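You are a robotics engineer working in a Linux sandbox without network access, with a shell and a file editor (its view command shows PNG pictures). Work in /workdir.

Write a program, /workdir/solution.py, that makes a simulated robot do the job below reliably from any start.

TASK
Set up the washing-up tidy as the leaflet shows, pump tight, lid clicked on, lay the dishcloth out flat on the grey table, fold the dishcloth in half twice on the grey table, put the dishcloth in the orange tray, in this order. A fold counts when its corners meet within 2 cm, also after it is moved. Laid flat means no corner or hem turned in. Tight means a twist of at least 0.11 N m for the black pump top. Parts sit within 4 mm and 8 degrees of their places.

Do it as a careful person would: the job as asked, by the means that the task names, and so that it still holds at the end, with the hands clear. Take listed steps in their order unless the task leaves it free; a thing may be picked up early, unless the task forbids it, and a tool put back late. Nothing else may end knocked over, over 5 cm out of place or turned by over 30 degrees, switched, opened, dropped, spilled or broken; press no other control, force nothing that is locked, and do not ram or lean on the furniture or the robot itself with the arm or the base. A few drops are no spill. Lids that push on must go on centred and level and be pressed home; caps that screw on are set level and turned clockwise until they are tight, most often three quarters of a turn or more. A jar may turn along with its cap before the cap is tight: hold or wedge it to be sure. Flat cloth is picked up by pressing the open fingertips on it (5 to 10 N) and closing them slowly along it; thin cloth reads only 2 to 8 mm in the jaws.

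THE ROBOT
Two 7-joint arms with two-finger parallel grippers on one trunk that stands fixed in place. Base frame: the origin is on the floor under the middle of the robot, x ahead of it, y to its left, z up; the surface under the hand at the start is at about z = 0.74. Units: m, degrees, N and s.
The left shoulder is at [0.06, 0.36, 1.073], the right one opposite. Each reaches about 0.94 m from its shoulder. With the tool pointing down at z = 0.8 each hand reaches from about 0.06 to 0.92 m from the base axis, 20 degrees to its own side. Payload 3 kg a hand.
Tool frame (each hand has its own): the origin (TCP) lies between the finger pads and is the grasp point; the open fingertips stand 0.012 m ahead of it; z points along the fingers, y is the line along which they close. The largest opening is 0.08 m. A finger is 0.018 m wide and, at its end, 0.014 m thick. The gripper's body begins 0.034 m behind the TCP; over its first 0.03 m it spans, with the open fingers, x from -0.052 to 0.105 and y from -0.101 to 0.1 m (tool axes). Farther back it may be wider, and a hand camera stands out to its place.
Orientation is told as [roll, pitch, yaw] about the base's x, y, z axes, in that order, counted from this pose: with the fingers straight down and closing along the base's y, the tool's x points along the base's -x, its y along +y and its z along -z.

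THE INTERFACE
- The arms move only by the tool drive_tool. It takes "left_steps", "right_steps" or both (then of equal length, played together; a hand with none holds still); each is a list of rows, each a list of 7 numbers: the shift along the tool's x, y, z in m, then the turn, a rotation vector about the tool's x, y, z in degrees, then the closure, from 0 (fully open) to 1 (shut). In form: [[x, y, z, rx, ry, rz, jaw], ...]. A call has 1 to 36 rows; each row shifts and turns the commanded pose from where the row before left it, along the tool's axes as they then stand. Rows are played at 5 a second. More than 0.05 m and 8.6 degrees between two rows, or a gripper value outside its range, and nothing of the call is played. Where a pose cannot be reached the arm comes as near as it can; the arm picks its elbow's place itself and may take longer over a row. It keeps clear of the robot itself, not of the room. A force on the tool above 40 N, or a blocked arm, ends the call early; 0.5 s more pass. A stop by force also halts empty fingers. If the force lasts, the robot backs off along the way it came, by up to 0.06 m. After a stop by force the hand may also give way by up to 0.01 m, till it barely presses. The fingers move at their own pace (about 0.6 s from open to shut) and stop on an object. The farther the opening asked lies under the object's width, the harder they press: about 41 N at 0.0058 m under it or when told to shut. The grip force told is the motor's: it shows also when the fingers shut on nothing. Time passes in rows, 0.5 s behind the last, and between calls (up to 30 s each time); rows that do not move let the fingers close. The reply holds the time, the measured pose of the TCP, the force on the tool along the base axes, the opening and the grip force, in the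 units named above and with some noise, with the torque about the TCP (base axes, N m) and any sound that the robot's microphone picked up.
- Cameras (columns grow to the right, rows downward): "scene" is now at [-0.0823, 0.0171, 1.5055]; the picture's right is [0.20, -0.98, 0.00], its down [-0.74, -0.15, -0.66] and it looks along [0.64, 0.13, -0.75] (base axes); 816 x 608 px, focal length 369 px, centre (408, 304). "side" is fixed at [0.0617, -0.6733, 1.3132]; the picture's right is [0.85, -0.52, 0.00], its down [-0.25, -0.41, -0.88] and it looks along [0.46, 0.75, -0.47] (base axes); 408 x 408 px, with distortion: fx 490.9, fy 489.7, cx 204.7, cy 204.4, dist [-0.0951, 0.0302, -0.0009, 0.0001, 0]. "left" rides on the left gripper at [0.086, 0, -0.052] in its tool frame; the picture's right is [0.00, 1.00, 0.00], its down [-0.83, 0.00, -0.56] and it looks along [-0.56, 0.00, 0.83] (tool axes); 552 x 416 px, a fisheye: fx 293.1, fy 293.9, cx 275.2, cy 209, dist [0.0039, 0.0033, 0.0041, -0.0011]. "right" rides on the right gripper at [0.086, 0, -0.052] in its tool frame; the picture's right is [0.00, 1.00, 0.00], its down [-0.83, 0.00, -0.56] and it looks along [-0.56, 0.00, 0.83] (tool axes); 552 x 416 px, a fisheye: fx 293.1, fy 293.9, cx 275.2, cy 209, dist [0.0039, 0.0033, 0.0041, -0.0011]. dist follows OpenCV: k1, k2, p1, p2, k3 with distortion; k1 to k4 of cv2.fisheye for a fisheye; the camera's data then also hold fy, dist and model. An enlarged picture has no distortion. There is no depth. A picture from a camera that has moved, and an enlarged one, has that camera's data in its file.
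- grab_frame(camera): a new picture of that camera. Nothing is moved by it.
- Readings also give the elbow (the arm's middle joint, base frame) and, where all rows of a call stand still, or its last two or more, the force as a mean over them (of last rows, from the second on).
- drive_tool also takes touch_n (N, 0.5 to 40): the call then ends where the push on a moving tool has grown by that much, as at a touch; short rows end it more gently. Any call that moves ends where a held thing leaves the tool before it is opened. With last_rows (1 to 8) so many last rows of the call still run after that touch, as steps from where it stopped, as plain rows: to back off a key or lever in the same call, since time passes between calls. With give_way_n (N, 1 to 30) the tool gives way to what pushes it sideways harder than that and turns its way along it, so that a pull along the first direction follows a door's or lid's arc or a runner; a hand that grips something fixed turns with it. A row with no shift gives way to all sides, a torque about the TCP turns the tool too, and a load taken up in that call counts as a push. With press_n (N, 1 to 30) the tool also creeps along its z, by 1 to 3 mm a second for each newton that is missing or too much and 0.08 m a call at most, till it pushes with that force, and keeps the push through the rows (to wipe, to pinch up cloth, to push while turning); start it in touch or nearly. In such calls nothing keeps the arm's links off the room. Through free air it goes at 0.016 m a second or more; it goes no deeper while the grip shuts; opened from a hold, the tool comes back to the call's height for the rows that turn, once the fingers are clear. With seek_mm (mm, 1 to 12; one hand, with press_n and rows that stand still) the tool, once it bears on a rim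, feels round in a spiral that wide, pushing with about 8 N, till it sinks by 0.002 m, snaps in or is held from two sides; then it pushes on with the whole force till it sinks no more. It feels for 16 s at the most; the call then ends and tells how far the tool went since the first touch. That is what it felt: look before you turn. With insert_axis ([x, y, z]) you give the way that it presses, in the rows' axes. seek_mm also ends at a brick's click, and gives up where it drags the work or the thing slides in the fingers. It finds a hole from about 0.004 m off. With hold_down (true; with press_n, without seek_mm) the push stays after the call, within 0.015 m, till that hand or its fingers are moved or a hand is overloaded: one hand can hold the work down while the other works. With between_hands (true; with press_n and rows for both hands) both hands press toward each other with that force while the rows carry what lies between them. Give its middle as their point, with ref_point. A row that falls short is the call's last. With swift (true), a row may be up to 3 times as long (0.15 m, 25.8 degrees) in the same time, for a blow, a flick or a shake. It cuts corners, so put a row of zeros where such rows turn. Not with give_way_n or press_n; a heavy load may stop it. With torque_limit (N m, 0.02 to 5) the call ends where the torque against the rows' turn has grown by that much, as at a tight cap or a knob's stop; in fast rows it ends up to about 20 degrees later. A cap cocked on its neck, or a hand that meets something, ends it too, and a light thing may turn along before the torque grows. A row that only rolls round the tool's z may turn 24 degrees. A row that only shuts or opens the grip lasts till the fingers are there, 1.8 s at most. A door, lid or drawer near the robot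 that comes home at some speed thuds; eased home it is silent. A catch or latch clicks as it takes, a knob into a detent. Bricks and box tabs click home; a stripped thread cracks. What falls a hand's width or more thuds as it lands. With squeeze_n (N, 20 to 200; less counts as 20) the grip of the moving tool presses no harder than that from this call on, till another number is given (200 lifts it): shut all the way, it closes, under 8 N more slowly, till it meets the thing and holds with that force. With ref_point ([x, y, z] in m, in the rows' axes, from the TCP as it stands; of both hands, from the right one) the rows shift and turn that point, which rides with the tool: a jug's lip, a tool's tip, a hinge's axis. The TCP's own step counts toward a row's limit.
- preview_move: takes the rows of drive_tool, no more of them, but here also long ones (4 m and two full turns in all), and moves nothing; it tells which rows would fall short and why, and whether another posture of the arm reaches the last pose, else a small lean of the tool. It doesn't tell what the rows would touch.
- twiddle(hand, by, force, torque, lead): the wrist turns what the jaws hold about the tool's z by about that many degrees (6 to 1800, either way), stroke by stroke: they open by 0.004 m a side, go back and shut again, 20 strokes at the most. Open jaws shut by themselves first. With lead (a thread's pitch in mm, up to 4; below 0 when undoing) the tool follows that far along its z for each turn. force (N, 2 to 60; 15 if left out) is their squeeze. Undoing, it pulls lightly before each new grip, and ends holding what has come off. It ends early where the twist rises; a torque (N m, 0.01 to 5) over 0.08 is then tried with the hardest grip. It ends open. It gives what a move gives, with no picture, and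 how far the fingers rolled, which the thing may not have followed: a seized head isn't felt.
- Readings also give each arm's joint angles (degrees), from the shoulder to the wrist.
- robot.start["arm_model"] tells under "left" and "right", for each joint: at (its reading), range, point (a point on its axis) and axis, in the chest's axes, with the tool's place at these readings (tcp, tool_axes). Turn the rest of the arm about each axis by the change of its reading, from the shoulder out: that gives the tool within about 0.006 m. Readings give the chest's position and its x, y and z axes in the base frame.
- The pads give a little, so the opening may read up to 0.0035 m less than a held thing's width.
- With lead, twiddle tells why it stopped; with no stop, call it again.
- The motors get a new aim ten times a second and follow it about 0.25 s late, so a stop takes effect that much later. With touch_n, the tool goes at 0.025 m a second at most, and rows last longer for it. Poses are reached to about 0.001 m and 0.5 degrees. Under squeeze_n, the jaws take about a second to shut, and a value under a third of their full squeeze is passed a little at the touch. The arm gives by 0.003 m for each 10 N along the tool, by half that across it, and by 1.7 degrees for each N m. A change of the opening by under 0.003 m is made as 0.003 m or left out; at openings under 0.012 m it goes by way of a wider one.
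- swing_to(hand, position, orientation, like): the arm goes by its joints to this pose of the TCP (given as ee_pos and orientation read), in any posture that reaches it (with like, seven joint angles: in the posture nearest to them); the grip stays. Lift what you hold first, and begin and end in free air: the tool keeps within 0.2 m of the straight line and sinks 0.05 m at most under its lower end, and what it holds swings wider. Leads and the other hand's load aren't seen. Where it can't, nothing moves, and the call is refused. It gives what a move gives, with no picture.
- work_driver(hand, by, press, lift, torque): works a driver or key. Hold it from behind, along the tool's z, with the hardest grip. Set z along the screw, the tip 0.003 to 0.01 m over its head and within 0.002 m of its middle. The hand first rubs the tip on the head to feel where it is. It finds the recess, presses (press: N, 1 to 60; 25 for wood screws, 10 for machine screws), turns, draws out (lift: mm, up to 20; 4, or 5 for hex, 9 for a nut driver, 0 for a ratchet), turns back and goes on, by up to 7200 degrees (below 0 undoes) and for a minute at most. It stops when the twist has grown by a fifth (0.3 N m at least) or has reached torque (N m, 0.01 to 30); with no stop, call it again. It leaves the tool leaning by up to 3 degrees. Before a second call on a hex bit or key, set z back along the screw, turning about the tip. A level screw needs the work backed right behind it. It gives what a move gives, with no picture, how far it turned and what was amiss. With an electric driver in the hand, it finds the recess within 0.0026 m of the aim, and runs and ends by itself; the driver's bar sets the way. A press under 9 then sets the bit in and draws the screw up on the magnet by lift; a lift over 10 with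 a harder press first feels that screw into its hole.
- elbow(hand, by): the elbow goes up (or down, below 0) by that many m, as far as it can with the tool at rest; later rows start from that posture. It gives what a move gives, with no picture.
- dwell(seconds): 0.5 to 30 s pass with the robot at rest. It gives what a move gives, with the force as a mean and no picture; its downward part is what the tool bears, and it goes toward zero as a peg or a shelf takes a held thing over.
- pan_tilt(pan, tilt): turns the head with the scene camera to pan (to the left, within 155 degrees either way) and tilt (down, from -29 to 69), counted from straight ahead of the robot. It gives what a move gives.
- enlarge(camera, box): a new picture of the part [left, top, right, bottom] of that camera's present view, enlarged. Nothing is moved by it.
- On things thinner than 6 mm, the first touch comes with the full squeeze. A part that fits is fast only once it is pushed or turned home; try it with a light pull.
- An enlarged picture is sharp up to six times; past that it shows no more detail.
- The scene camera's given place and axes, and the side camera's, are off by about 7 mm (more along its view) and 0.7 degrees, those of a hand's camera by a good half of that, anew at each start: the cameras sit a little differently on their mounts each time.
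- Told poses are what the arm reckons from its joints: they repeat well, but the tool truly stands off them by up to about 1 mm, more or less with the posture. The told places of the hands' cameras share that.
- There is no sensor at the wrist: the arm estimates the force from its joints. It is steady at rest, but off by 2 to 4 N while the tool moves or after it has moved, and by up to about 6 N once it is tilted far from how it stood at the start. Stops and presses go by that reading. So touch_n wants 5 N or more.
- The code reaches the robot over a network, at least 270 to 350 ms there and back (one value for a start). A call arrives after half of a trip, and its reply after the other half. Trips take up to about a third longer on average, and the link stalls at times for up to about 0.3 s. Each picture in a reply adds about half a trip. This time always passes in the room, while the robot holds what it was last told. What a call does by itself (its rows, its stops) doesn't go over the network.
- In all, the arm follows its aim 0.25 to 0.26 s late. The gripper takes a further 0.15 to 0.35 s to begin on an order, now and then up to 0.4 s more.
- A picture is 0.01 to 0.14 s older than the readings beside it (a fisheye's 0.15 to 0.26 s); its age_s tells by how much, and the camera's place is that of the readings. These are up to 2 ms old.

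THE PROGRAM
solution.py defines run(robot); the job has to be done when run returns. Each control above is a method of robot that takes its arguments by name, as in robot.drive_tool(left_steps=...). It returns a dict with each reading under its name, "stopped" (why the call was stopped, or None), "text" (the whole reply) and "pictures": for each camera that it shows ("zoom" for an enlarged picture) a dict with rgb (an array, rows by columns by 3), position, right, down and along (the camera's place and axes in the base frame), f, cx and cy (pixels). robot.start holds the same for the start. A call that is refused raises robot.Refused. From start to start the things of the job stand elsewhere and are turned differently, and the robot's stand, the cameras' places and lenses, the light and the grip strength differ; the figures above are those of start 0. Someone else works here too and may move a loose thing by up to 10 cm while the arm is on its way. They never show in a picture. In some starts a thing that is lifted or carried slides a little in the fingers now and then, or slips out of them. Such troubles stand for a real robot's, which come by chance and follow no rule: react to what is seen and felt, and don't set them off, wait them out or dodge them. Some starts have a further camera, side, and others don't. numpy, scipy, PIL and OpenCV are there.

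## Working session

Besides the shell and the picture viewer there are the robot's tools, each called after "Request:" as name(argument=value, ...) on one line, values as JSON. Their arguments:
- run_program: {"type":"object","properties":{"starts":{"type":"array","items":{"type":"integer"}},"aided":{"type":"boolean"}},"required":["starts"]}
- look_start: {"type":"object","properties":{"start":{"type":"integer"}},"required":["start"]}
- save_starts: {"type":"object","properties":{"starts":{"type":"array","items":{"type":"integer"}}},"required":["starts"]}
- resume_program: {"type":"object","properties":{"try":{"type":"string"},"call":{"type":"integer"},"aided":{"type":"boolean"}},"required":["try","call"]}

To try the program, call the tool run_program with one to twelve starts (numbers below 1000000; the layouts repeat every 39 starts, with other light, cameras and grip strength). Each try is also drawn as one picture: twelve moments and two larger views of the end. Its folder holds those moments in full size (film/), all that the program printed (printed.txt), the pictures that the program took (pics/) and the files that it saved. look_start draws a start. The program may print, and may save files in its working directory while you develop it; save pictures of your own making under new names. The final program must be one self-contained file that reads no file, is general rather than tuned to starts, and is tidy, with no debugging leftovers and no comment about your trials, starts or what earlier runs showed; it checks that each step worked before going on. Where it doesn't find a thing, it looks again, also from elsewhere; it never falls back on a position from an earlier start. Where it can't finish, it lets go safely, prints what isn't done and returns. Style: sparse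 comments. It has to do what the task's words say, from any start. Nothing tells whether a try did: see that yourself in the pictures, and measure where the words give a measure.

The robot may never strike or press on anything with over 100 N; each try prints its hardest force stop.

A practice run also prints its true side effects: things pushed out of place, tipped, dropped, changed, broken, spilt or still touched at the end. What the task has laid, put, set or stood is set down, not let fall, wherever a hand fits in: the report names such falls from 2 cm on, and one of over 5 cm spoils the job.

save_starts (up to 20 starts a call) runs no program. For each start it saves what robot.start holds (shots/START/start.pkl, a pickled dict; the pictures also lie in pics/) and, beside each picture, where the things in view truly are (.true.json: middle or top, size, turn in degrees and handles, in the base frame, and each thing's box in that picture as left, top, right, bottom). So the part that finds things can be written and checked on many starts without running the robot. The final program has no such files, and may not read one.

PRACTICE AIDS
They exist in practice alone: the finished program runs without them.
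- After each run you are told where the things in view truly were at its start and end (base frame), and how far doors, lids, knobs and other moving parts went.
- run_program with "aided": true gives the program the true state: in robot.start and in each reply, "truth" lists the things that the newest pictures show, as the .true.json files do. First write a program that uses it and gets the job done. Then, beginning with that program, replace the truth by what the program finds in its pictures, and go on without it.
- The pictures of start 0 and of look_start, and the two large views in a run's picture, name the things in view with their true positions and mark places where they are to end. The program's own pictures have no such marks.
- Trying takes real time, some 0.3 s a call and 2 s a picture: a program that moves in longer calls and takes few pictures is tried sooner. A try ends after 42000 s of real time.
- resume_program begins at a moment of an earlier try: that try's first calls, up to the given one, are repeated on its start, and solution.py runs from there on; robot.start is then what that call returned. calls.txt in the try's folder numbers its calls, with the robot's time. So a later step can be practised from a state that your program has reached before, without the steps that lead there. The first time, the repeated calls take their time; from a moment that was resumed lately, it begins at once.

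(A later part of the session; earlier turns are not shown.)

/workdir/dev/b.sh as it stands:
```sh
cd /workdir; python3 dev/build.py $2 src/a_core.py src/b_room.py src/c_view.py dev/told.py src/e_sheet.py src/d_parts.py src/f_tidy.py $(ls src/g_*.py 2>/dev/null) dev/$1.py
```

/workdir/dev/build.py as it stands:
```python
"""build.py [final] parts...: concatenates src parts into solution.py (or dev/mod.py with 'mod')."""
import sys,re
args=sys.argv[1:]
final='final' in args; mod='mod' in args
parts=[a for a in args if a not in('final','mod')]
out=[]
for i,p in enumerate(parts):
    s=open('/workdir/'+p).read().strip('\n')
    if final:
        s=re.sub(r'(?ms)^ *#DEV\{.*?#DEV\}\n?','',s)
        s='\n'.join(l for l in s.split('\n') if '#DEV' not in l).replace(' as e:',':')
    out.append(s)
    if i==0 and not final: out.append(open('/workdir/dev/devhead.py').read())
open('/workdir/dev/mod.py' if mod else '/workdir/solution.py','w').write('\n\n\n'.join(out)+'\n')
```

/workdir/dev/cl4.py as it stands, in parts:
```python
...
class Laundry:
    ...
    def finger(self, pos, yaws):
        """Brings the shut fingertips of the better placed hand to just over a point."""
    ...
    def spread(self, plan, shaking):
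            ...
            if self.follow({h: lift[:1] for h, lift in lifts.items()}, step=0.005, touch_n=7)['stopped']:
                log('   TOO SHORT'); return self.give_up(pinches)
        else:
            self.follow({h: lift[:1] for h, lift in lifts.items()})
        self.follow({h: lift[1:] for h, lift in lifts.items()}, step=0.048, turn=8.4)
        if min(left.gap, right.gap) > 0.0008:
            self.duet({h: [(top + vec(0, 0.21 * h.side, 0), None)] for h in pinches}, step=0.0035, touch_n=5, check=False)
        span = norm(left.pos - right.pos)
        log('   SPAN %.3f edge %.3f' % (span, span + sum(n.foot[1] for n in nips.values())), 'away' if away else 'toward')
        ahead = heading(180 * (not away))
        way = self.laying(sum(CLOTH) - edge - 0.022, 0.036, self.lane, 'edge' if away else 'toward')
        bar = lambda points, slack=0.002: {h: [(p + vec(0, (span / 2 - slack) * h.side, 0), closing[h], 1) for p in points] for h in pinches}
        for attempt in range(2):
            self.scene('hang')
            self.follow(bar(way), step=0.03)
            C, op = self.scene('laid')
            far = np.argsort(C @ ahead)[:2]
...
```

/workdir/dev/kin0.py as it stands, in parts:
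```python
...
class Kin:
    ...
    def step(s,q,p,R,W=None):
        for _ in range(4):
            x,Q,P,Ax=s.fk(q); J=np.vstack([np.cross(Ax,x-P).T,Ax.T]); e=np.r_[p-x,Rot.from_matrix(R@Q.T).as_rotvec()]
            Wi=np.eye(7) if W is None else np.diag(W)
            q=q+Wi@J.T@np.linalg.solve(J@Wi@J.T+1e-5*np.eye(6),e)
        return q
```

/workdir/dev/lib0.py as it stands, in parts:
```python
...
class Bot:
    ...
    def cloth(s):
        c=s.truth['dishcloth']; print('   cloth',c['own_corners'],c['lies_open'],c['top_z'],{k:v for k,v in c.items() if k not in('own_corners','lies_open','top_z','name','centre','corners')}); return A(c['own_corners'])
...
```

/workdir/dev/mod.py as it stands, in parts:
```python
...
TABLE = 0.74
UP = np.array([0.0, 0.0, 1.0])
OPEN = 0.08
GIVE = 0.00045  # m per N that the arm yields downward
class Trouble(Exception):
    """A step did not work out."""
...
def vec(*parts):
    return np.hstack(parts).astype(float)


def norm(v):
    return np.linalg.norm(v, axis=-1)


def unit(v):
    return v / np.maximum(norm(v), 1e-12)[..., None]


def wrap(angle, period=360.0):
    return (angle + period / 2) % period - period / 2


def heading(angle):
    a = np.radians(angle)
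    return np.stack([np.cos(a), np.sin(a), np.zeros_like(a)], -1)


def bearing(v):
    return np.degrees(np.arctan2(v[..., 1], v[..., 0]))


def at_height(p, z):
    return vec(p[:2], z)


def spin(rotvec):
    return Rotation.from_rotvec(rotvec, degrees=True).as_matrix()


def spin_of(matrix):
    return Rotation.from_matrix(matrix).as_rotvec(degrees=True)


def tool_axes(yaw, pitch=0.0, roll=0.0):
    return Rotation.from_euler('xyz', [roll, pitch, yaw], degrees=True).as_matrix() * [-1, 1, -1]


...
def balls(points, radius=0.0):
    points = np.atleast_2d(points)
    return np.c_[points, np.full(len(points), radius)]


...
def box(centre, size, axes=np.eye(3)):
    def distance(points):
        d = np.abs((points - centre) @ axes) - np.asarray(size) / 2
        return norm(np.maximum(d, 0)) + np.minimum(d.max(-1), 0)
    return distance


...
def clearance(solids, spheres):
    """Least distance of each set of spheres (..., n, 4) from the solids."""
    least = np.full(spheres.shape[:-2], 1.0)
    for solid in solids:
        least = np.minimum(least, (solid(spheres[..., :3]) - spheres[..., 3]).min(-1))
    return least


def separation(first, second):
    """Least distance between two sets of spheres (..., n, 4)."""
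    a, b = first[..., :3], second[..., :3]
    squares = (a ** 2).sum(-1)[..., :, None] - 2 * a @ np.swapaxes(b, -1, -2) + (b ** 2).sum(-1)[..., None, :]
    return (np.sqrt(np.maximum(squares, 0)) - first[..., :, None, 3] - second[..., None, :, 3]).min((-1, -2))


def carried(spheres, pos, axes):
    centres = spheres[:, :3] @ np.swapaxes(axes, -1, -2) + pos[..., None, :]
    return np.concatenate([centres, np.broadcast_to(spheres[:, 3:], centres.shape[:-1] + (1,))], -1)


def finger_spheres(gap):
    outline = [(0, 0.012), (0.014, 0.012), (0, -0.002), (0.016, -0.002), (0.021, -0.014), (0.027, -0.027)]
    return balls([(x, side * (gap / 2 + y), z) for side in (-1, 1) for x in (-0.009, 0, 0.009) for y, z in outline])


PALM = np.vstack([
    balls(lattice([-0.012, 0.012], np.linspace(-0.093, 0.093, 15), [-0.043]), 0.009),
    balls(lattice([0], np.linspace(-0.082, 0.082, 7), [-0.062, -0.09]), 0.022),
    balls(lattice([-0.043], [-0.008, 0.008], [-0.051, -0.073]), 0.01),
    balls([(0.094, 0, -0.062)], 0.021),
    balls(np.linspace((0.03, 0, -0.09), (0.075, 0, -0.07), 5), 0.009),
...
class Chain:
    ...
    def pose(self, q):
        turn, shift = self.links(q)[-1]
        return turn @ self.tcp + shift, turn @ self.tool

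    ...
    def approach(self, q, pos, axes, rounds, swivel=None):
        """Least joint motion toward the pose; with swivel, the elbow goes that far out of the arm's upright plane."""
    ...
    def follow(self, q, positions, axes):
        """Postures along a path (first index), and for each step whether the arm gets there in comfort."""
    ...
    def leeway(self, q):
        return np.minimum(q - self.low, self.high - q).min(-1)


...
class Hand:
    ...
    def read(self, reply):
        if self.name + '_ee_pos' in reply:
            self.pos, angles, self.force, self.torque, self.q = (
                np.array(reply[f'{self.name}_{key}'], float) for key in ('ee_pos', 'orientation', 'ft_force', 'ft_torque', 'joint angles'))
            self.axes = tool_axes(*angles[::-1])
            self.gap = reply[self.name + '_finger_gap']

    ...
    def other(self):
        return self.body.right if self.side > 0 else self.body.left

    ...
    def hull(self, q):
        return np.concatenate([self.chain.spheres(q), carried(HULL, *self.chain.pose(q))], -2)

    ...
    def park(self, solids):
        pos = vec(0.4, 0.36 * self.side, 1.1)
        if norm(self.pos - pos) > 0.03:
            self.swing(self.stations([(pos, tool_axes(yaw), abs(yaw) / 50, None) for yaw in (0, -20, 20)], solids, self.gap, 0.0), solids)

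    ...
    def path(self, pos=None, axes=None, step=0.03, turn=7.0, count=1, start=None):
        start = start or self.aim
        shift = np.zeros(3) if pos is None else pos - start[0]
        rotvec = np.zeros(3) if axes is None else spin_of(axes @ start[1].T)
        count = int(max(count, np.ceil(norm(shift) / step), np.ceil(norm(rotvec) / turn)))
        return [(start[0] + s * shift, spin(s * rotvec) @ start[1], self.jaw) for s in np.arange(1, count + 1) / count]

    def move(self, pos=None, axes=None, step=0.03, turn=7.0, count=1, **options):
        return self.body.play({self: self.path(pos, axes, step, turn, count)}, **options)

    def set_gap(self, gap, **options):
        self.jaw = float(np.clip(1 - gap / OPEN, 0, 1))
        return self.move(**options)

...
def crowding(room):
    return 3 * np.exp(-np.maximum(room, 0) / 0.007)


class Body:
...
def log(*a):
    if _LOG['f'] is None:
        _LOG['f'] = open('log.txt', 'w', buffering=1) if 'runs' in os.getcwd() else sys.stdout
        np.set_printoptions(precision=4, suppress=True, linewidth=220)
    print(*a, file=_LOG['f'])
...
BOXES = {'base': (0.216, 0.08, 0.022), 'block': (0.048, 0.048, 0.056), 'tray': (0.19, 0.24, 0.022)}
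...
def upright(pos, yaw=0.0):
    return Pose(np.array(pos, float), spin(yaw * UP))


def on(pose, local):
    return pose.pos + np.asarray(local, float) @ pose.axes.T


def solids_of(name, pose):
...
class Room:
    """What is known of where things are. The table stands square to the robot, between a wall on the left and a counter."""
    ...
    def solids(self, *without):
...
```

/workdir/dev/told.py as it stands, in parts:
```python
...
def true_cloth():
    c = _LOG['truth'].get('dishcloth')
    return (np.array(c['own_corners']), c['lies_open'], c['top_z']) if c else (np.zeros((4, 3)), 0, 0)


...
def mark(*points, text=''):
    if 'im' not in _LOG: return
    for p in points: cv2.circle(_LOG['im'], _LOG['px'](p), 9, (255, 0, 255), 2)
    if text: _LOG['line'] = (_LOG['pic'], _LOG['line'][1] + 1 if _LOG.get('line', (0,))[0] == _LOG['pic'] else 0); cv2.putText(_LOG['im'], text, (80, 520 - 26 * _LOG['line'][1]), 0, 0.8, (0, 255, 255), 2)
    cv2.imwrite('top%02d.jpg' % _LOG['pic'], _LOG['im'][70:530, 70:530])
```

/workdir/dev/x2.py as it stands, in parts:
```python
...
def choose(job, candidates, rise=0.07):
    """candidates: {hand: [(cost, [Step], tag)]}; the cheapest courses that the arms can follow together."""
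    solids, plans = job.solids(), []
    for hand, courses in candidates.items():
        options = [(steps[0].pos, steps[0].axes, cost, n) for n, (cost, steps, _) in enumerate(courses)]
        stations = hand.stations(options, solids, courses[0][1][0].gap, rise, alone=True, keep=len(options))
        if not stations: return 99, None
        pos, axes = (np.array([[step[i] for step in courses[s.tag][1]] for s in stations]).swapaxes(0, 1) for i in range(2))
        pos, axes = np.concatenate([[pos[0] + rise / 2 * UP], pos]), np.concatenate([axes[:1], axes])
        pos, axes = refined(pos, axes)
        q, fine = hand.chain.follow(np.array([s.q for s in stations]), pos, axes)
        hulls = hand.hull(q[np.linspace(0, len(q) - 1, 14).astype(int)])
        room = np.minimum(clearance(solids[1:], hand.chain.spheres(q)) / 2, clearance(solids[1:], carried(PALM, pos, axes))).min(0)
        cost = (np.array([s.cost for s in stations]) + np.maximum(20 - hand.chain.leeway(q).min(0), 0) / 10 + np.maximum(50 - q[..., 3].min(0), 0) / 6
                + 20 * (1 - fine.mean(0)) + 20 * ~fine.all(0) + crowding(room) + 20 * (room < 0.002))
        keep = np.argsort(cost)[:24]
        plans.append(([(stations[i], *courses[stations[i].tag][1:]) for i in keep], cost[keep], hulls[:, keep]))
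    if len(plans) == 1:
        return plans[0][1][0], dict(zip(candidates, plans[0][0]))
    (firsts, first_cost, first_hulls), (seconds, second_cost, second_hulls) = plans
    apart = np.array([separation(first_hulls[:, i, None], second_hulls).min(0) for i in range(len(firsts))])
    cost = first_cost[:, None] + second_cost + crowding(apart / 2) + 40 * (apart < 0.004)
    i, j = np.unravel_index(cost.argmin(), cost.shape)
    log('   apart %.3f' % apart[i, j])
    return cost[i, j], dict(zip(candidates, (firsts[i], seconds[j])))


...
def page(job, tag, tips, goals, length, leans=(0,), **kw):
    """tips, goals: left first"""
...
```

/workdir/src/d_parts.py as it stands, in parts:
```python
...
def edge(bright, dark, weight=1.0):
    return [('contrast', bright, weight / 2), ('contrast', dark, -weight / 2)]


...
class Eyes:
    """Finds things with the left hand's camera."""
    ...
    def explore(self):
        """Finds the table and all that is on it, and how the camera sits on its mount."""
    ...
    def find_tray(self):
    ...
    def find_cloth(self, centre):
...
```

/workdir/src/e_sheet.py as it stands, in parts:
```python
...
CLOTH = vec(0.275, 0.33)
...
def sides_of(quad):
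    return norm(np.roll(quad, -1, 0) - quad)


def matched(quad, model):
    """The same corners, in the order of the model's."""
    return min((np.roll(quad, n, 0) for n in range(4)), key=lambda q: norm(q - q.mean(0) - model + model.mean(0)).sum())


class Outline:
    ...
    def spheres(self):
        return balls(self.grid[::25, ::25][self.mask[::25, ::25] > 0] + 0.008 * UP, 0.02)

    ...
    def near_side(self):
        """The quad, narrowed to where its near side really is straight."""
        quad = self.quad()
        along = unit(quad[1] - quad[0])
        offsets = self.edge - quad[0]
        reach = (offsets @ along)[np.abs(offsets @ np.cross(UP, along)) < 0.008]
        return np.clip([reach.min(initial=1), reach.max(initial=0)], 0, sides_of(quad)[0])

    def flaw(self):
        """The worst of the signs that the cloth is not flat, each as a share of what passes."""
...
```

```bash
cd /workdir && cat > src/g_courses.py <<'E'
# ---------------------------------------------------------------- courses for one hand or both

# A way is a list of marks; the jaws close along the bearing `closing`, and `pace` is the length of a row.
Mark = namedtuple('Mark', 'pos closing tilt gap pace')
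Step = namedtuple('Step', 'pos axes gap pace')
Course = namedtuple('Course', 'cost steps tag station', defaults=[None, None])
AWKWARD = 19


def steps_of(hand, way, flip, lean=0.0):
    """The fingertips tilt toward the closing bearing and lean to its left; high up, they also lean to keep the wrist in easy reach."""
    pos, closing, tilt, gap, pace = (np.array(column, float) for column in zip(*way))
    ahead, height = heading(closing), pos[:, 2] - TABLE
    axes = spin(tilt[:, None] * np.cross(ahead, UP)) @ spin((lean * ahead.T).T) @ spin((closing + flip)[:, None] * UP) @ tool_axes(0)
    wrist = pos - 0.207 * axes[..., 2] - hand.chain.points[0]
    excess = np.clip(norm(wrist) - 0.755, 0, 0.1) - np.clip(0.29 - norm(wrist[:, :2]), 0, 0.1)
    ease = 300 * excess * np.clip((height - 0.05) / 0.05, 0, 1) * (gap == 0)
    return list(map(Step, pos, spin(ease[:, None] * unit(np.cross(wrist, UP))) @ axes, gap, pace))


def refined(pos, axes):
    """Paths (first index) with poses put in so that no step is long, and where the given poses now are."""
    more, given = [(pos[0], axes[0])], [0]
    for i in range(len(pos) - 1):
        shift, turn = pos[i + 1] - pos[i], spin_of(axes[i + 1] @ np.swapaxes(axes[i], -1, -2))
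        count = int(np.ceil(max(norm(shift).max() / 0.05, norm(turn).max() / 12) - 0.001))
        more += [(pos[i] + n / count * shift, spin(n / count * turn) @ axes[i]) for n in range(1, count + 1)]
        given.append(len(more) - 1)
    return *map(np.array, zip(*more)), np.array(given)


class Crew:
    """Chooses among courses and plays them. A plan gives a course for each hand that takes part."""

    def __init__(self, body, room):
        self.body, self.room, self.hands = body, room, (body.left, body.right)

    def rank(self, hand, courses, without):
        """The courses that the arm follows best, their costs, and the room that they take at each step."""
        level, *solids = self.room.solids('cloth', *without)
        gap = courses[0].steps[0].gap
        options = [(c.steps[0].pos, c.steps[0].axes, c.cost, n) for n, c in enumerate(courses)]
        stations = hand.stations(options, [level] + solids, gap, 0.05, alone=True, keep=len(options))
        if not stations:
            raise Trouble(f'the {hand.name} hand cannot get there')
        poses = [[(s.above, s.axes)] + courses[s.tag].steps for s in stations]
        pos, axes, given = refined(*(np.array([[pose[i] for pose in row] for row in poses]).swapaxes(0, 1) for i in range(2)))
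        q, fine = hand.chain.follow(np.array([s.q for s in stations]), pos, axes)
        cost = (np.array([s.cost for s in stations]) + np.maximum(20 - hand.chain.leeway(q).min(0), 0) / 10
                + np.maximum(50 - q[..., 3].min(0), 0) / 6 + 40 * ~fine.all(0))
        order = np.argsort(cost)
        keep = order[np.sort(np.unique([stations[i].tag for i in order], return_index=True)[1])][:48]
        q, pos, axes = q[:, keep], pos[:, keep], axes[:, keep]
        table = box(vec(self.room.front + 0.5, 0, TABLE - 0.1), (1, 2, 0.2))
        room = np.min([clearance(solids + [table], hand.chain.spheres(q)) / 2, clearance(solids + [table], carried(PALM, pos, axes)),
                       clearance(solids, carried(finger_spheres(gap), pos, axes))], (0, 1))
        ranked = [courses[stations[i].tag]._replace(station=stations[i]) for i in keep]
        return ranked, cost[keep] + crowding(room) + 40 * (room < 0.003), hand.hull(q[np.unique(given)] if len(self.hands) < 0 else q[given])

    def together(self, courses, *without):
        """The cheapest plan for both hands, from a function that lists a hand's courses."""
        (lefts, left_costs, left_hulls), (rights, right_costs, right_hulls) = (self.rank(hand, courses(hand), without) for hand in self.hands)
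        apart = np.array([separation(left_hulls[:, i, None], right_hulls).min(0) for i in range(len(lefts))])
        costs = left_costs[:, None] + right_costs + crowding(apart / 2) + 40 * (apart < 0.004)
        i, j = np.unravel_index(costs.argmin(), costs.shape)
        log('   PLAN both %.1f' % costs[i, j], lefts[i].tag, rights[j].tag, 'apart %.3f' % apart[i, j])  #DEV
        if costs[i, j] > AWKWARD:
            raise Trouble('the hands cannot do that together')
        return dict(zip(self.hands, (lefts[i], rights[j])))

    def alone(self, courses, *without, hands=None):
        best = AWKWARD, None
        for hand in hands or self.hands:
            try:
                ranked, costs, _ = self.rank(hand, courses(hand), without)
            except Trouble:
                continue
            if costs.min() < best[0]:
                best = costs.min(), {hand: ranked[costs.argmin()]}
        if not best[1]:
            raise Trouble('neither hand can do that')
        log('   PLAN %s %.1f' % (next(iter(best[1])).name, best[0]), next(iter(best[1].values())).tag)  #DEV
        return best[1]

    def arrive(self, plan):
        """The hands come one after the other, a little wide of their places, and then to their first steps."""
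        self.body.play({hand: [(*hand.aim, 1 - course.steps[0].gap / OPEN)] for hand, course in plan.items()})
        middle, hands = np.mean([course.station.pos for course in plan.values()], 0), list(plan)[::-1]
        hands[0].other.park(self.room.solids())
        for hand in hands:
            station = plan[hand].station
            aside = station.above + 0.04 * unit(at_height(station.pos - middle, 0)) + 0.02 * UP
            q = hand.chain.approach(station.q, aside, station.axes, 5)
            if norm(hand.chain.pose(q)[0] - aside) < 0.001 and q[3] > 30 and hand.chain.leeway(q) > 3:
                station = station._replace(above=aside, q=q)
            hand.swing([station], self.room.solids())
        self.play({hand: [c.steps[0]._replace(pos=c.station.above), c.steps[0]] for hand, c in plan.items()})

    def play(self, steps, **options):
        """Gives whether a touch has ended the steps; where the cloth slips out, they go on."""
        paths = {hand: [(*hand.aim, hand.jaw)] for hand in steps}
        for goals in zip(*steps.values()):
            goals = dict(zip(steps, goals))
            count = max(max(len(hand.path(goal.pos, goal.axes, goal.pace, 8.0, start=paths[hand][-1])),
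                            abs(OPEN * (1 - paths[hand][-1][2]) - goal.gap) / (2 * goal.pace)) for hand, goal in goals.items())
            for hand, goal in goals.items():
                poses = hand.path(goal.pos, goal.axes, 1, 180, round(count), paths[hand][-1])
                jaws = np.linspace(paths[hand][-1][2], 1 - goal.gap / OPEN, len(poses) + 1)[1:]
                paths[hand] += [(pos, axes, jaw) for (pos, axes, _), jaw in zip(poses, jaws)]
        stopped = self.body.play({hand: path[1:] for hand, path in paths.items()}, **options)['stopped'] or ''
        if 'left the tool' in stopped:
            log('   SLIP')  #DEV
            for hand in steps:
                hand.jaw = 1.0
            done = 1 + np.argmin([norm(step.pos - hand.pos) + 10 * step.gap for step in steps[hand]])
            return done < len(steps[hand]) and self.play({hand: rest[done:] for hand, rest in steps.items()}, **options)
        if stopped and 'touch_n' not in options:
            raise Trouble('a hand was stopped: ' + stopped)
        return bool(stopped)

    def perform(self, plan, first, last=None, **options):
        return self.play({hand: course.steps[first:last] for hand, course in plan.items()}, **options)

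    def bear(self, plan, force, last):
        """Goes down to the second step till each hand bears with about that force, and on to the last step at that height."""
        rest = {hand: hand.force[2] for hand in plan}
        sinks = {hand: 0.7 * GIVE * force - 0.009 * norm(hand.axes[:2, 2]) for hand in plan}
        lowered = lambda hand, steps: [step._replace(pos=step.pos - sinks[hand] * UP) for step in steps]
        for _ in range(4):
            self.play({hand: lowered(hand, course.steps[1:2] * 2) for hand, course in plan.items()})
            missing = {hand: force - (hand.force[2] - rest[hand] + (hand.pos[2] - hand.aim.pos[2]) / GIVE) / 2 for hand in plan}
            if max(map(abs, missing.values())) < 0.3 * force + 0.5:
                break
            sinks = {hand: sinks[hand] + GIVE * missing[hand] for hand in plan}
        self.play({hand: lowered(hand, course.steps[2:last]) for hand, course in plan.items()})

    def check_grip(self, plan, least, most):
        """Backs out unless the jaws of each hand are between these openings."""
        if any(hand.gap > most for hand in plan):
            self.body.play({hand: hand.path(count=3) for hand in plan})
        log('   HELD', [hand.gap for hand in plan])  #DEV
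        if not all(least < hand.gap < most for hand in plan):
            self.back_out(plan)
            raise Trouble('the grip has missed')

    def back_out(self, plan):
        self.play({hand: [c.steps[0]._replace(pos=pos) for pos in (hand.pos, c.steps[0].pos, c.station.above)] for hand, c in plan.items()})
E
python3 - <<'E'
s=open('/workdir/src/g_courses.py').read()
s=s.replace("hand.hull(q[np.unique(given)] if len(self.hands) < 0 else q[given])","hand.hull(q[given])")
open('/workdir/src/g_courses.py','w').write(s)
E
cat > src/g_laundry.py <<'E'
# ---------------------------------------------------------------- the dishcloth

AHEAD, LEFT = heading(0), heading(90)
# How to pinch a corner: how far inside it, at what angle to its bisector, and from what opening.
Nip = namedtuple('Nip', 'depth angle opening')
NIPS = [Nip(0.031, 90, 0.046), Nip(0.02, 0, 0.036), Nip(0.026, 90, 0.056)]
FLIPS = (-90, 90)
HEM_GRIP, CORNER_GRIP = 0.018, 0.026


def pressing(pos, closing, gap):
    return [Mark(pos + 0.034 * UP, closing, 0, gap, 0.025), Mark(pos + 0.0135 * UP, closing, 0, gap, 0.005)]


def pinching(pos, closing, gap):
    way = pressing(pos, closing, gap)
    return way + [way[1]._replace(gap=0.014, pace=0.0023), way[1]._replace(gap=0, pace=0.03), Mark(pos + 0.03 * UP, closing, 0, 0, 0.01)]


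def dropping(pos, closing, side):
    low = at_height(pos, TABLE + 0.024)
    return [Mark(low, closing, 0, gap, 0.01) for gap in (0, 0.014, 0.046)] + [Mark(low + (0.02, 0.02 * side, 0.09), closing, 0, 0.046, 0.02)]


def scooping(tip, front, depth, tilt):
    """The lower finger goes under cloth that overhangs the table, turns it up and waits there for the other finger."""
    sine, cosine, overhang = np.sin(np.radians(tilt)), np.cos(np.radians(tilt)), front - tip[0]
    outside, under, top = -overhang - 0.008, min(depth * sine + 0.002 - 0.87 * overhang, -0.003), depth + 0.004 - overhang
    sunk = min(0.027, 0.078 * sine - 0.014)
    fingertip = [(outside, 0.025, 0.078, 0.025), (outside, -sunk, 0.078, 0.012), (under, -sunk, 0.078, 0.012), (under, -0.01, 0.078, 0.005),
                 (0.6 * under + 0.4 * top, 0.002, 0.078, 0.005), (top, 0.014, 0.06, 0.005), (top, 0.014, 0.014, 0.005), (top, 0.014, 0, 0.03)]
    return [Mark(vec(front + x, tip[1], TABLE + z) + gap / 2 * vec(cosine, 0, sine) - 0.012 * vec(sine, 0, -cosine), 0, tilt, gap, pace)
            for x, z, gap, pace in fingertip]


def landing(goal, tilt, side):
    """Lays a scooped hem down on `goal` and sweeps the rear finger over it."""
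    end = goal + (0.012 * np.sin(np.radians(tilt)) - 0.028, 0, 0.028)
    return [Mark(end, 0, -tilt, gap, 0.015) for gap in (0, 0.014, 0.022)] + [
        Mark(end + (0.04, 0, 0.004), 0, -0.8 * tilt, 0.022, 0.012), Mark(end + (0.04, 0.02 * side, 0.08), 0, -0.3 * tilt, 0.022, 0.02)]


def paging(tip, goal, tilt, end_tilt):
    """Carries a scooped hem over to the far one like a page."""
    arc = [(0.14, 0.25, tilt), (0.325, 0.375, 0.6 * tilt), (0.5, 0.41, 0), (0.675, 0.36, -0.6 * end_tilt), (0.81, 0.24, -end_tilt)]
    return [Mark(tip + share * (goal - tip) + height * norm(goal - tip) * UP, 0, angle, 0, 0.02) for share, height, angle in arc]


def stowing(start, goal, turn, tilt):
    """Lifts the packet by its corner and trails it down so that this corner ends on `goal`."""
    way = [Mark(start + (0.04, 0, 0.08), 0, tilt, 0, 0.025), Mark(start + (0.13, 0, 0.22), 0, 20, 0, 0.025),
           Mark((start + (0.13, 0, 0.22) + goal + 0.21 * heading(turn) + 0.25 * UP) / 2, turn / 2, 20, 0, 0.025)]
    trail = [(0.21, 0.25, 20, 0), (0.2, 0.2, 30, 0), (0.13, 0.14, 35, 0), (0.07, 0.085, 35, 0), (0.024, 0.04, 35, 0),
             (0.024, 0.04, 35, 0.014), (0.024, 0.042, 35, 0.026), (-0.02, 0.055, 35, 0.026), (-0.02, 0.12, 35, 0.026)]
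    return way + [Mark(goal + reach * heading(turn) + height * UP, turn, angle, gap, 0.015) for reach, height, angle, gap in trail]


class Laundry:
    """Lays the dishcloth flat, folds it and puts it in the tray, which is slid out of the way meanwhile."""

    def __init__(self, body, room, eyes):
        self.body, self.room, self.eyes, self.crew = body, room, eyes, Crew(body, room)
        self.front, self.lane = room.front, np.clip(room.wall - 0.609, -0.025, 0)
        self.middle = vec(self.front + 0.2, self.lane, TABLE)
        self.centre = room.cloth[:, :3].mean(0)
        # A table close to the robot leaves less room for a tilted hand.
        self.tilt, self.overhang, self.behind = (35, 0.019, 0.05) if self.front > 0.27 else (23, 0.013, 0.035)
        self.home = None

    def put_away(self):
        self.home = self.eyes.find_tray()
        for attempt in range(4):
            try:
                self.make_room()
                folded = self.insist(self.fold, self.lay_flat())
                packet = self.insist(self.fold, np.roll(folded, 1, 0))
                return self.insist(self.stow, np.roll(packet, 1, 0))
            except Trouble as trouble:
                log('TROUBLE', trouble)  #DEV
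                self.withdraw()
                if attempt == 3:
                    self.move_tray(self.home)
                    raise trouble

    def insist(self, step, quad):
        """Repeats a step for as long as it fails and leaves the cloth in the shape it had."""
        self.quad = quad
        for _ in range(3):
            try:
                return step(self.quad)
            except Trouble as trouble:
                log('TROUBLE', trouble)  #DEV
                self.withdraw()
                seen = matched(self.look().quad(), self.quad)
                if np.abs(sides_of(seen) - sides_of(quad)).max() > 0.015:
                    raise trouble
                self.quad = seen
        raise Trouble('the dishcloth cannot be gripped')

    def withdraw(self):
        for hand in self.crew.hands:
            if hand.pos[2] < TABLE + 0.06 or hand.jaw == 1:
                hand.set_gap(max(hand.gap, 0.03))
                hand.move(at_height(hand.pos, max(hand.pos[2], TABLE + 0.1)))

    def look(self):
        seen = self.eyes.find_cloth(at_height(self.centre, TABLE))
        self.centre = at_height(seen.centre, TABLE)
        return seen

    def make_room(self):
        """Gets the cloth off the tray and the tray to the back of the table."""
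        parked = upright((min(self.front + 0.57, 0.945), self.room.wall - 0.789, TABLE), 90)
        for _ in range(3):
            seen, tray = self.look(), self.room.things['tray']
            inside = solids_of('tray', tray)[0](seen.grid[seen.mask > 0]) < -0.004
            if inside.mean() < 0.003:
                break
            if inside.mean() > 0.25:
                self.drag_out(self.centre + 0.004 * UP)
            else:
                self.slide(self.centre, self.centre + 0.08 * LEFT)
        self.move_tray(parked)

    def move_tray(self, goal):
        """Slides the tray by its near rim, sideways at the front of the table and lengthwise along the counter."""
        for _ in range(4):
            tray = self.eyes.find_tray()
            ahead = [max((sign * pose.axes[:, 1] for sign in (1, -1)), key=lambda a: a[0]) for pose in (tray, goal)]
            (start, end), yaws = (pose.pos - 0.1185 * a + 0.02 * UP for pose, a in zip((tray, goal), ahead)), bearing(np.array(ahead))
            if norm(tray.pos - goal.pos) < 0.012 and abs(yaws[1] - yaws[0]) < 6:
                return
            back = int(end[0] > start[0])
            way = [Mark(start + 0.03 * UP, yaws[0], 0, 0.03, 0.025), Mark(start, yaws[0], 0, 0.03, 0.01), Mark(start, yaws[0], 0, 0, 0.03),
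                   Mark(vec(min(start[0], end[0]), (start, end)[back][1], end[2]), yaws[back], 0, 0, 0.02), Mark(end, yaws[1], 0, 0, 0.025),
                   Mark(end, yaws[1], 0, 0.03, 0.03), Mark(end + 0.1 * UP, yaws[1], 0, 0.03, 0.03)]
            plan = self.crew.alone(lambda hand: [Course(abs(lean) / 10, steps_of(hand, way, flip, lean)) for flip in FLIPS for lean in (0, -15, 15)],
                                   'tray', hands=[self.body.right])
            self.crew.arrive(plan)
            if self.crew.perform(plan, 1, 2, touch_n=8):
                self.crew.back_out(plan)
                continue
            self.crew.perform(plan, 2, 3)
            self.crew.perform(plan, 3)
            self.room.things['tray'] = goal
        raise Trouble('the tray does not go where it should')

    def slide(self, start, end, turn=0.0, gap=0.07):
        """Drags the cloth under the fingertips."""
        def courses(hand):
            way = lambda closing: pressing(start, closing, gap) + [
                Mark(start + share * (end - start) + height * UP, closing + share * turn, 0, gap, 0.012)
                for share, height in ((0.33, 0.0135), (0.67, 0.0135), (1, 0.0135), (1, 0.07))]
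            return [Course(0, steps_of(hand, way(closing), 90), closing) for closing in range(-180, 180, 30)]

        log('SLIDE', start[:2].round(3), end[:2].round(3), round(turn)); mark(start, end)  #DEV
        plan = self.crew.alone(courses)
        self.crew.arrive(plan)
        self.crew.bear(plan, 4, None)
        self.centre = self.centre + (end - start) * (gap > 0)

    def drag_out(self, pos):
        """Picks the cloth up with one hand and trails it over the free part of the table."""
        stops = [pos + 0.3 * UP, self.middle + (-0.1, 0, 0.33), self.middle + (0.13, 0, 0.04)]

        def courses(hand):
            way = lambda closing: pinching(pos, closing, 0.056) + [Mark(p, closing, 0, 0, 0.03) for p in stops] + dropping(stops[-1], closing, 0)
            return [Course(0, steps_of(hand, way(closing), 90), closing) for closing in range(-180, 180, 30)]

        log('DRAG OUT'); mark(pos, text='drag out')  #DEV
        plan = self.crew.alone(courses, 'tray')
        self.crew.arrive(plan)
        self.crew.bear(plan, 8, 4)
        self.crew.check_grip(plan, 0.0012, 0.03)
        self.crew.perform(plan, 4)
        self.centre = self.middle

    def lay_flat(self):
        """Spreads the cloth by two corners till it is nearly flat, then turns it over by its near hem till it is quite flat."""
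        tugs = turns = misses = 0
        for _ in range(30):
            seen = self.look()
            if turns and seen.share > 0.9 and seen.flaw() < 0.9 + 0.1 * turns:
                return seen.quad()
            try:
                if seen.share > 0.8 and turns < 4 and np.diff(seen.near_side()) > 0.19:
                    turns += 1
                    self.turn_over(seen)
                elif seen.edge[:, 0].min() < self.front + 0.003:
                    self.slide(self.centre, self.centre + 0.07 * AHEAD)
                elif seen.share < 0.6 and tugs < 2 and self.tug(seen):
                    tugs += 1
                else:
                    tugs = turns = 0
                    self.spread(seen, misses)
            except Trouble as trouble:
                log('TROUBLE', trouble)  #DEV
                misses += 1
                self.withdraw()
        raise Trouble('the dishcloth does not lie flat')

    def tug(self, seen):
        """Draws out the less clear end of the likeliest hem; gives whether there was need."""
        for _, first, second in seen.hems()[:1]:
            tip, chord = max(first, second, key=lambda tip: tip.misfit), first.pos - second.pos
            start = at_height(tip.pos, TABLE) + 0.016 * heading(tip.inward)
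            end = start + 0.06 * unit(unit(start - self.centre) + 0.5 * unit(np.cross(chord, UP)))
            if (tip.misfit > 0.2 or norm(chord) < 0.17) and min(start[0], end[0]) > self.front + 0.03:
                log('TUG %.2f %.2f' % (first.misfit, second.misfit)); mark(first.pos, second.pos, text='tug')  #DEV
                try:
                    self.slide(start, end, gap=0)
                except Trouble:
                    return False
                return True
        return False

    def laying(self, y, drop):
        """Places for a held hem, from which what hangs below it is drawn over the table's edge onto its top."""
        back, end = self.front - self.behind, self.front + 0.016 + drop
        ramp = np.linspace((back, y, TABLE + drop - 0.045), (end - 0.04, y, TABLE + 0.051), 5)
        return [vec(back, y, TABLE + drop + 0.05), *ramp, vec(end, y, TABLE + 0.036)]

    def spread(self, seen, misses):
        hems = [hem for hem in seen.hems() if min(tip.pos[0] for tip in hem[1:]) > self.front + 0.008][:3]
        first = misses // len(NIPS) % max(len(hems), 1)
        for score, *tips in hems[first:] + hems[:first]:
            for away in (True, False):
                ends = tips if away else tips[::-1]
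                if abs(wrap(90 - bearing(ends[0].pos - ends[1].pos))) < 115:
                    try:
                        plan, steps = self.plan_spread(dict(zip(self.crew.hands, ends)), NIPS[misses % len(NIPS)], away)
                    except Trouble:
                        continue
                    log('SPREAD score %.1f' % score, 'away' if away else 'toward', ['%.2f' % t.misfit for t in ends], 'nip', misses % 3); mark(*(t.pos for t in ends), text='spread %.1f' % score)  #DEV
                    return self.hang_and_lay(plan, steps)
        if hems and norm(self.centre - self.middle) > 0.06:
            return self.slide(self.centre, self.middle)
        tip = min(seen.tips(), key=lambda tip: tip.misfit, default=None)
        self.drag_out(at_height(tip.pos, TABLE) + 0.03 * heading(tip.inward) if tip and misses % 2 == 0 else self.centre)

    def plan_spread(self, tips, nip, away):
        """Gives a plan, and a function for its steps once the span between the hands is known."""
        places = {hand: at_height(tip.pos, TABLE) + nip.depth * heading(tip.inward) for hand, tip in tips.items()}
        bar = places[self.body.left] - places[self.body.right]
        swing, low = wrap(90 - bearing(bar)), places[self.body.right] + bar / 2 + 0.07 * UP
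        top = vec(np.clip(low[0] - 0.1 * away, max(self.front + 0.1, 0.42), 0.62), self.lane, TABLE + 0.37)

        def steps(hand, style, span=0.29, drop=0.305):
            (flip, skew, lean, end_lean), inward = style, tips[hand].inward
            start, arm = inward + nip.angle + skew, hand.side * unit(bar) * max(0.46 * norm(bar), 0.1)
            turn = swing + wrap((180 + 45 * hand.side if away else -45 * hand.side) - inward - swing) - skew
            way = pinching(places[hand], start, nip.opening)
            way += [Mark(low + s * (top - low) + spin(s * swing * UP) @ arm, start + s * turn, 0, 0, 0.045 if s else 0.01) for s in np.linspace(0, 1, 7)]
            way += [Mark(top + hand.side * span / 2 * LEFT, start + turn, 0, 0, 0.0035)]
            way += [Mark(pos, start + turn, 0, 0, 0.03) for pos in self.laying(self.lane + hand.side * span / 2, drop)]
            way += dropping(way[-1].pos, start + turn, hand.side)
            return steps_of(hand, way, flip, np.interp(range(len(way)), [5, 11], [lean, end_lean]))

        leans = [(0, 0), (0, -15), (0, 15), (-15, 0), (15, 0), (-15, -15), (15, 15), (-25, -15), (25, 15)]
        styles = [(flip, skew, *lean) for flip in FLIPS for skew in (0, -20, 20) for lean in leans]
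        courses = lambda hand: [Course(abs(s[1]) / 15 + abs(s[2]) / 15 + abs(s[3]) / 30, steps(hand, s), s) for s in styles]
        return self.crew.together(courses), steps

    def hang_and_lay(self, plan, steps):
        crew, (left, right) = self.crew, self.crew.hands
        crew.arrive(plan)
        crew.bear(plan, 8, 4)
        crew.check_grip(plan, 0.0012, 0.0065)
        crew.perform(plan, 4, 5)
        if crew.perform(plan, 5, 6, **({'touch_n': 7} if norm(left.pos - right.pos) < 0.2 else {})):
            crew.back_out(plan)
            raise Trouble('the two grips are too close along the cloth')
        crew.perform(plan, 6, 12)
        if min(left.gap, right.gap) > 0.0008 and norm(left.pos - right.pos) < 0.32:
            crew.play({hand: steps(hand, course.tag, 0.33)[12:13] for hand, course in plan.items()}, touch_n=5)
        span = norm(left.pos - right.pos) - 0.004
        log('   SPAN %.3f' % span, left.gap, right.gap)  #DEV
        crew.play({hand: steps(hand, course.tag, span, CLOTH[int(span < 0.26)] - 0.025)[13:] for hand, course in plan.items()})
        self.centre = self.middle

    def offer(self, quad, count, y, overhang):
        """Slides the cloth till its first one or two corners hang over the table's edge; gives its corners."""
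        opposite = [2] if count == 1 else [3, 2]
        lengths, goal = norm(quad[opposite] - quad[:count]), vec(self.front - overhang, y, TABLE)
        for _ in range(6):
            turn = -bearing(quad[2] - quad[0] if count == 1 else np.cross(quad[0] - quad[1], UP))
            centre, point = quad.mean(0), quad[:count].mean(0)
            told_offer(quad, count, goal)  #DEV
            if np.abs(quad[:count, 0] - goal[0]).max() < 0.004 and abs(point[1] - y) < 0.015 and abs(turn) < 8:
                return quad
            end = goal + spin(turn * UP) @ (centre - point)
            self.slide(centre, end + 0.003 * unit(end - centre), turn)
            self.quad = quad = matched(self.look().quad(), quad @ spin(turn * UP).T)
            # What droops looks shorter than it is.
            seen = quad[:count] - quad[opposite]
            quad[:count] += np.clip(lengths - norm(seen), 0, np.maximum(self.front - quad[:count, 0], 0) / 2)[:, None] * unit(seen)
        raise Trouble('the dishcloth does not slide to the edge of the table')

    def scoop_and_go(self, plan, least):
        crew = self.crew
        crew.arrive(plan)
        if crew.perform(plan, 1, 3, touch_n=10):
            crew.back_out(plan)
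            raise Trouble('a finger has met something at the edge of the table')
        crew.perform(plan, 3, 8)
        crew.check_grip(plan, least, 0.012)
        crew.perform(plan, 8)

    def hem_courses(self, hand, tip, goal, arc):
        """Courses that scoop the hem at `tip`, follow arc(end tilt) and land it on `goal`."""
        ways = {tilt: scooping(tip, self.front, HEM_GRIP, self.tilt) + arc(tilt) + landing(goal, tilt, hand.side) for tilt in (25, 15, 5, -5)}
        return [Course(abs(lean) / 15 + (25 - tilt) / 10, steps_of(hand, way, flip, lean), (flip, lean, tilt))
                for tilt, way in ways.items() for flip in FLIPS for lean in (0, -12, 12, -24, 24)]

    def turn_over(self, seen):
        """Hangs the cloth from its near hem and lays it down again."""
        quad = seen.quad()
        reach, length = seen.near_side() + (0.025, -0.025), CLOTH[int(sides_of(quad)[0] < 0.295)]
        log('TURN OVER', reach.round(3), length); mark(text='turn over')  #DEV
        quad = self.offer(quad, 2, self.lane, self.overhang)
        tips = dict(zip(self.crew.hands, quad[0] + reach[:, None] * unit(quad[1] - quad[0])))

        def courses(hand):
            stops = self.laying(tips[hand][1], length - 0.023)[:-1]
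            arc = lambda tilt: [Mark(tips[hand] + (0.035, 0, 0.14), 0, self.tilt / 2, 0, 0.025)] + [
                Mark(pos, 0, -share * tilt, 0, 0.03) for pos, share in zip(stops, (0, 0, 0.2, 0.5, 0.8, 1))]
            return self.hem_courses(hand, tips[hand], vec(self.front + 0.016 + length, tips[hand][1], TABLE), arc)

        self.scoop_and_go(self.crew.together(courses), 0.0012)
        self.centre = self.middle

    def fold(self, quad):
        """Folds the side from the first to the second corner onto the one opposite; gives the new corners."""
        log('FOLD'); mark(text='fold')  #DEV
        quad = self.offer(quad, 2, self.lane, self.overhang)
        near, far = quad[:2], quad[:1:-1]

        def courses(hand, inset):
            tip, goal = (side.mean(0) + hand.side * inset * unit(side[0] - side[1]) for side in (near, far))
            return self.hem_courses(hand, tip, goal, lambda tilt: paging(tip, goal, self.tilt, tilt))

        try:
            plan = self.crew.together(lambda hand: courses(hand, max(sides_of(quad)[0] / 2 - 0.025, 0.053)))
        except Trouble:
            plan = self.crew.alone(lambda hand: courses(hand, 0))
        self.scoop_and_go(plan, 0.0012)
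        model = np.vstack([(near + far) / 2, quad[2:]])
        self.centre = model.mean(0)
        return self.check_shape(model)

    def check_shape(self, model):
        """The cloth's corners, if it has the model's shape."""
        seen = self.look()
        quad = matched(seen.quad(), model)
        errors = sides_of(quad) - sides_of(model)
        log('   SHAPE sides', np.round(sides_of(quad) * 1000), 'errors', np.round(errors * 1000), 'moved', np.round((quad - model)[:, :2] * 1000).tolist(), 'fill %.2f' % (seen.share * CLOTH.prod() / np.prod(sides_of(quad)) ** 0.5))  #DEV
        if np.abs(errors).max() > 0.012:
            raise Trouble('the corners of the dishcloth do not meet')
        return quad

    def stow(self, quad):
        """Takes the packet by its first corner, where all four of the cloth's lie, and lays it in the tray."""
        log('STOW'); mark(text='stow')  #DEV
        shape = (quad - quad[0]) @ spin(-bearing(quad[2] - quad[0]) * UP).T
        others = solids_of('tray', self.home) + self.room.solids('cloth', 'tray')[1:]
        ys = self.lane + np.arange(-0.04, 0.2, 0.01)
        rooms = np.array([clearance(others, balls(np.linspace(shape, np.roll(shape, 1, 0), 8).reshape(-1, 3) + (self.front - 0.027, y, TABLE + 0.01))) for y in ys])
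        quad = self.offer(quad, 1, ys[np.minimum(rooms, 0.04).argmax()], 0.008 + self.overhang)
        self.move_tray(self.home)
        tray, sides = self.room.things['tray'], quad[[1, 3]] - quad[0]
        turns = [wrap(bearing(sign * tray.axes[:, 1]) - bearing(max(sides, key=norm))) for sign in (1, -1)]
        models = {turn: tray.pos + (quad - quad.mean(0)) @ spin(turn * UP).T for turn in turns}
        start = scooping(quad[0], self.front, CORNER_GRIP, self.tilt)
        plan = self.crew.alone(lambda hand: [
            Course(abs(turn) / 90 + abs(lean) / 15, steps_of(hand, start + stowing(start[-1].pos, model[0], turn, self.tilt), flip, lean), turn)
            for turn, model in models.items() for flip in FLIPS for lean in (0, -12, 12)], 'tray')
        self.scoop_and_go(plan, 0.0035)
        self.centre = tray.pos
        quad = self.check_shape(models[next(iter(plan.values())).tag])
        if (np.abs((quad - tray.pos) @ tray.axes) > np.array(BOXES['tray']) / 2).any():
            raise Trouble('the dishcloth is not in the tray')
E
cat >> dev/told.py <<'E'


def told_offer(quad, count, goal):
    C = true_cloth()[0]
    near = [C[norm((C - q)[:, :2]).argmin()] for q in quad[:count]]
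    log('   offer off', np.round((quad[:count, 0] - goal[0]) * 1000, 1), 'y %.0f' % (1000 * (quad[:count, 1].mean() - goal[1])), 'true - seen', [np.round((c - q) * 1000).tolist() for c, q in zip(near, quad)])
E
cat > dev/r_cloth.py <<'E'
def run(robot):
    body, room = Body(robot), Room()
    eyes = Eyes(body, room)
    try:
        eyes.explore()
        Laundry(body, room, eyes).put_away()
        body.left.park(room.solids())
        print('done')
    except Trouble as e:
        log('FAILED', e); print('FAILED', e)
    C, op, top = true_cloth()
    print('corners apart %.0f mm, open %.2f' % (1000 * norm(C[:, None] - C).max(), op))
E
sh dev/b.sh r_cloth mod && python3 -c "import sys; sys.path.insert(0,'dev'); import mod"
```

```text
(no output)
```

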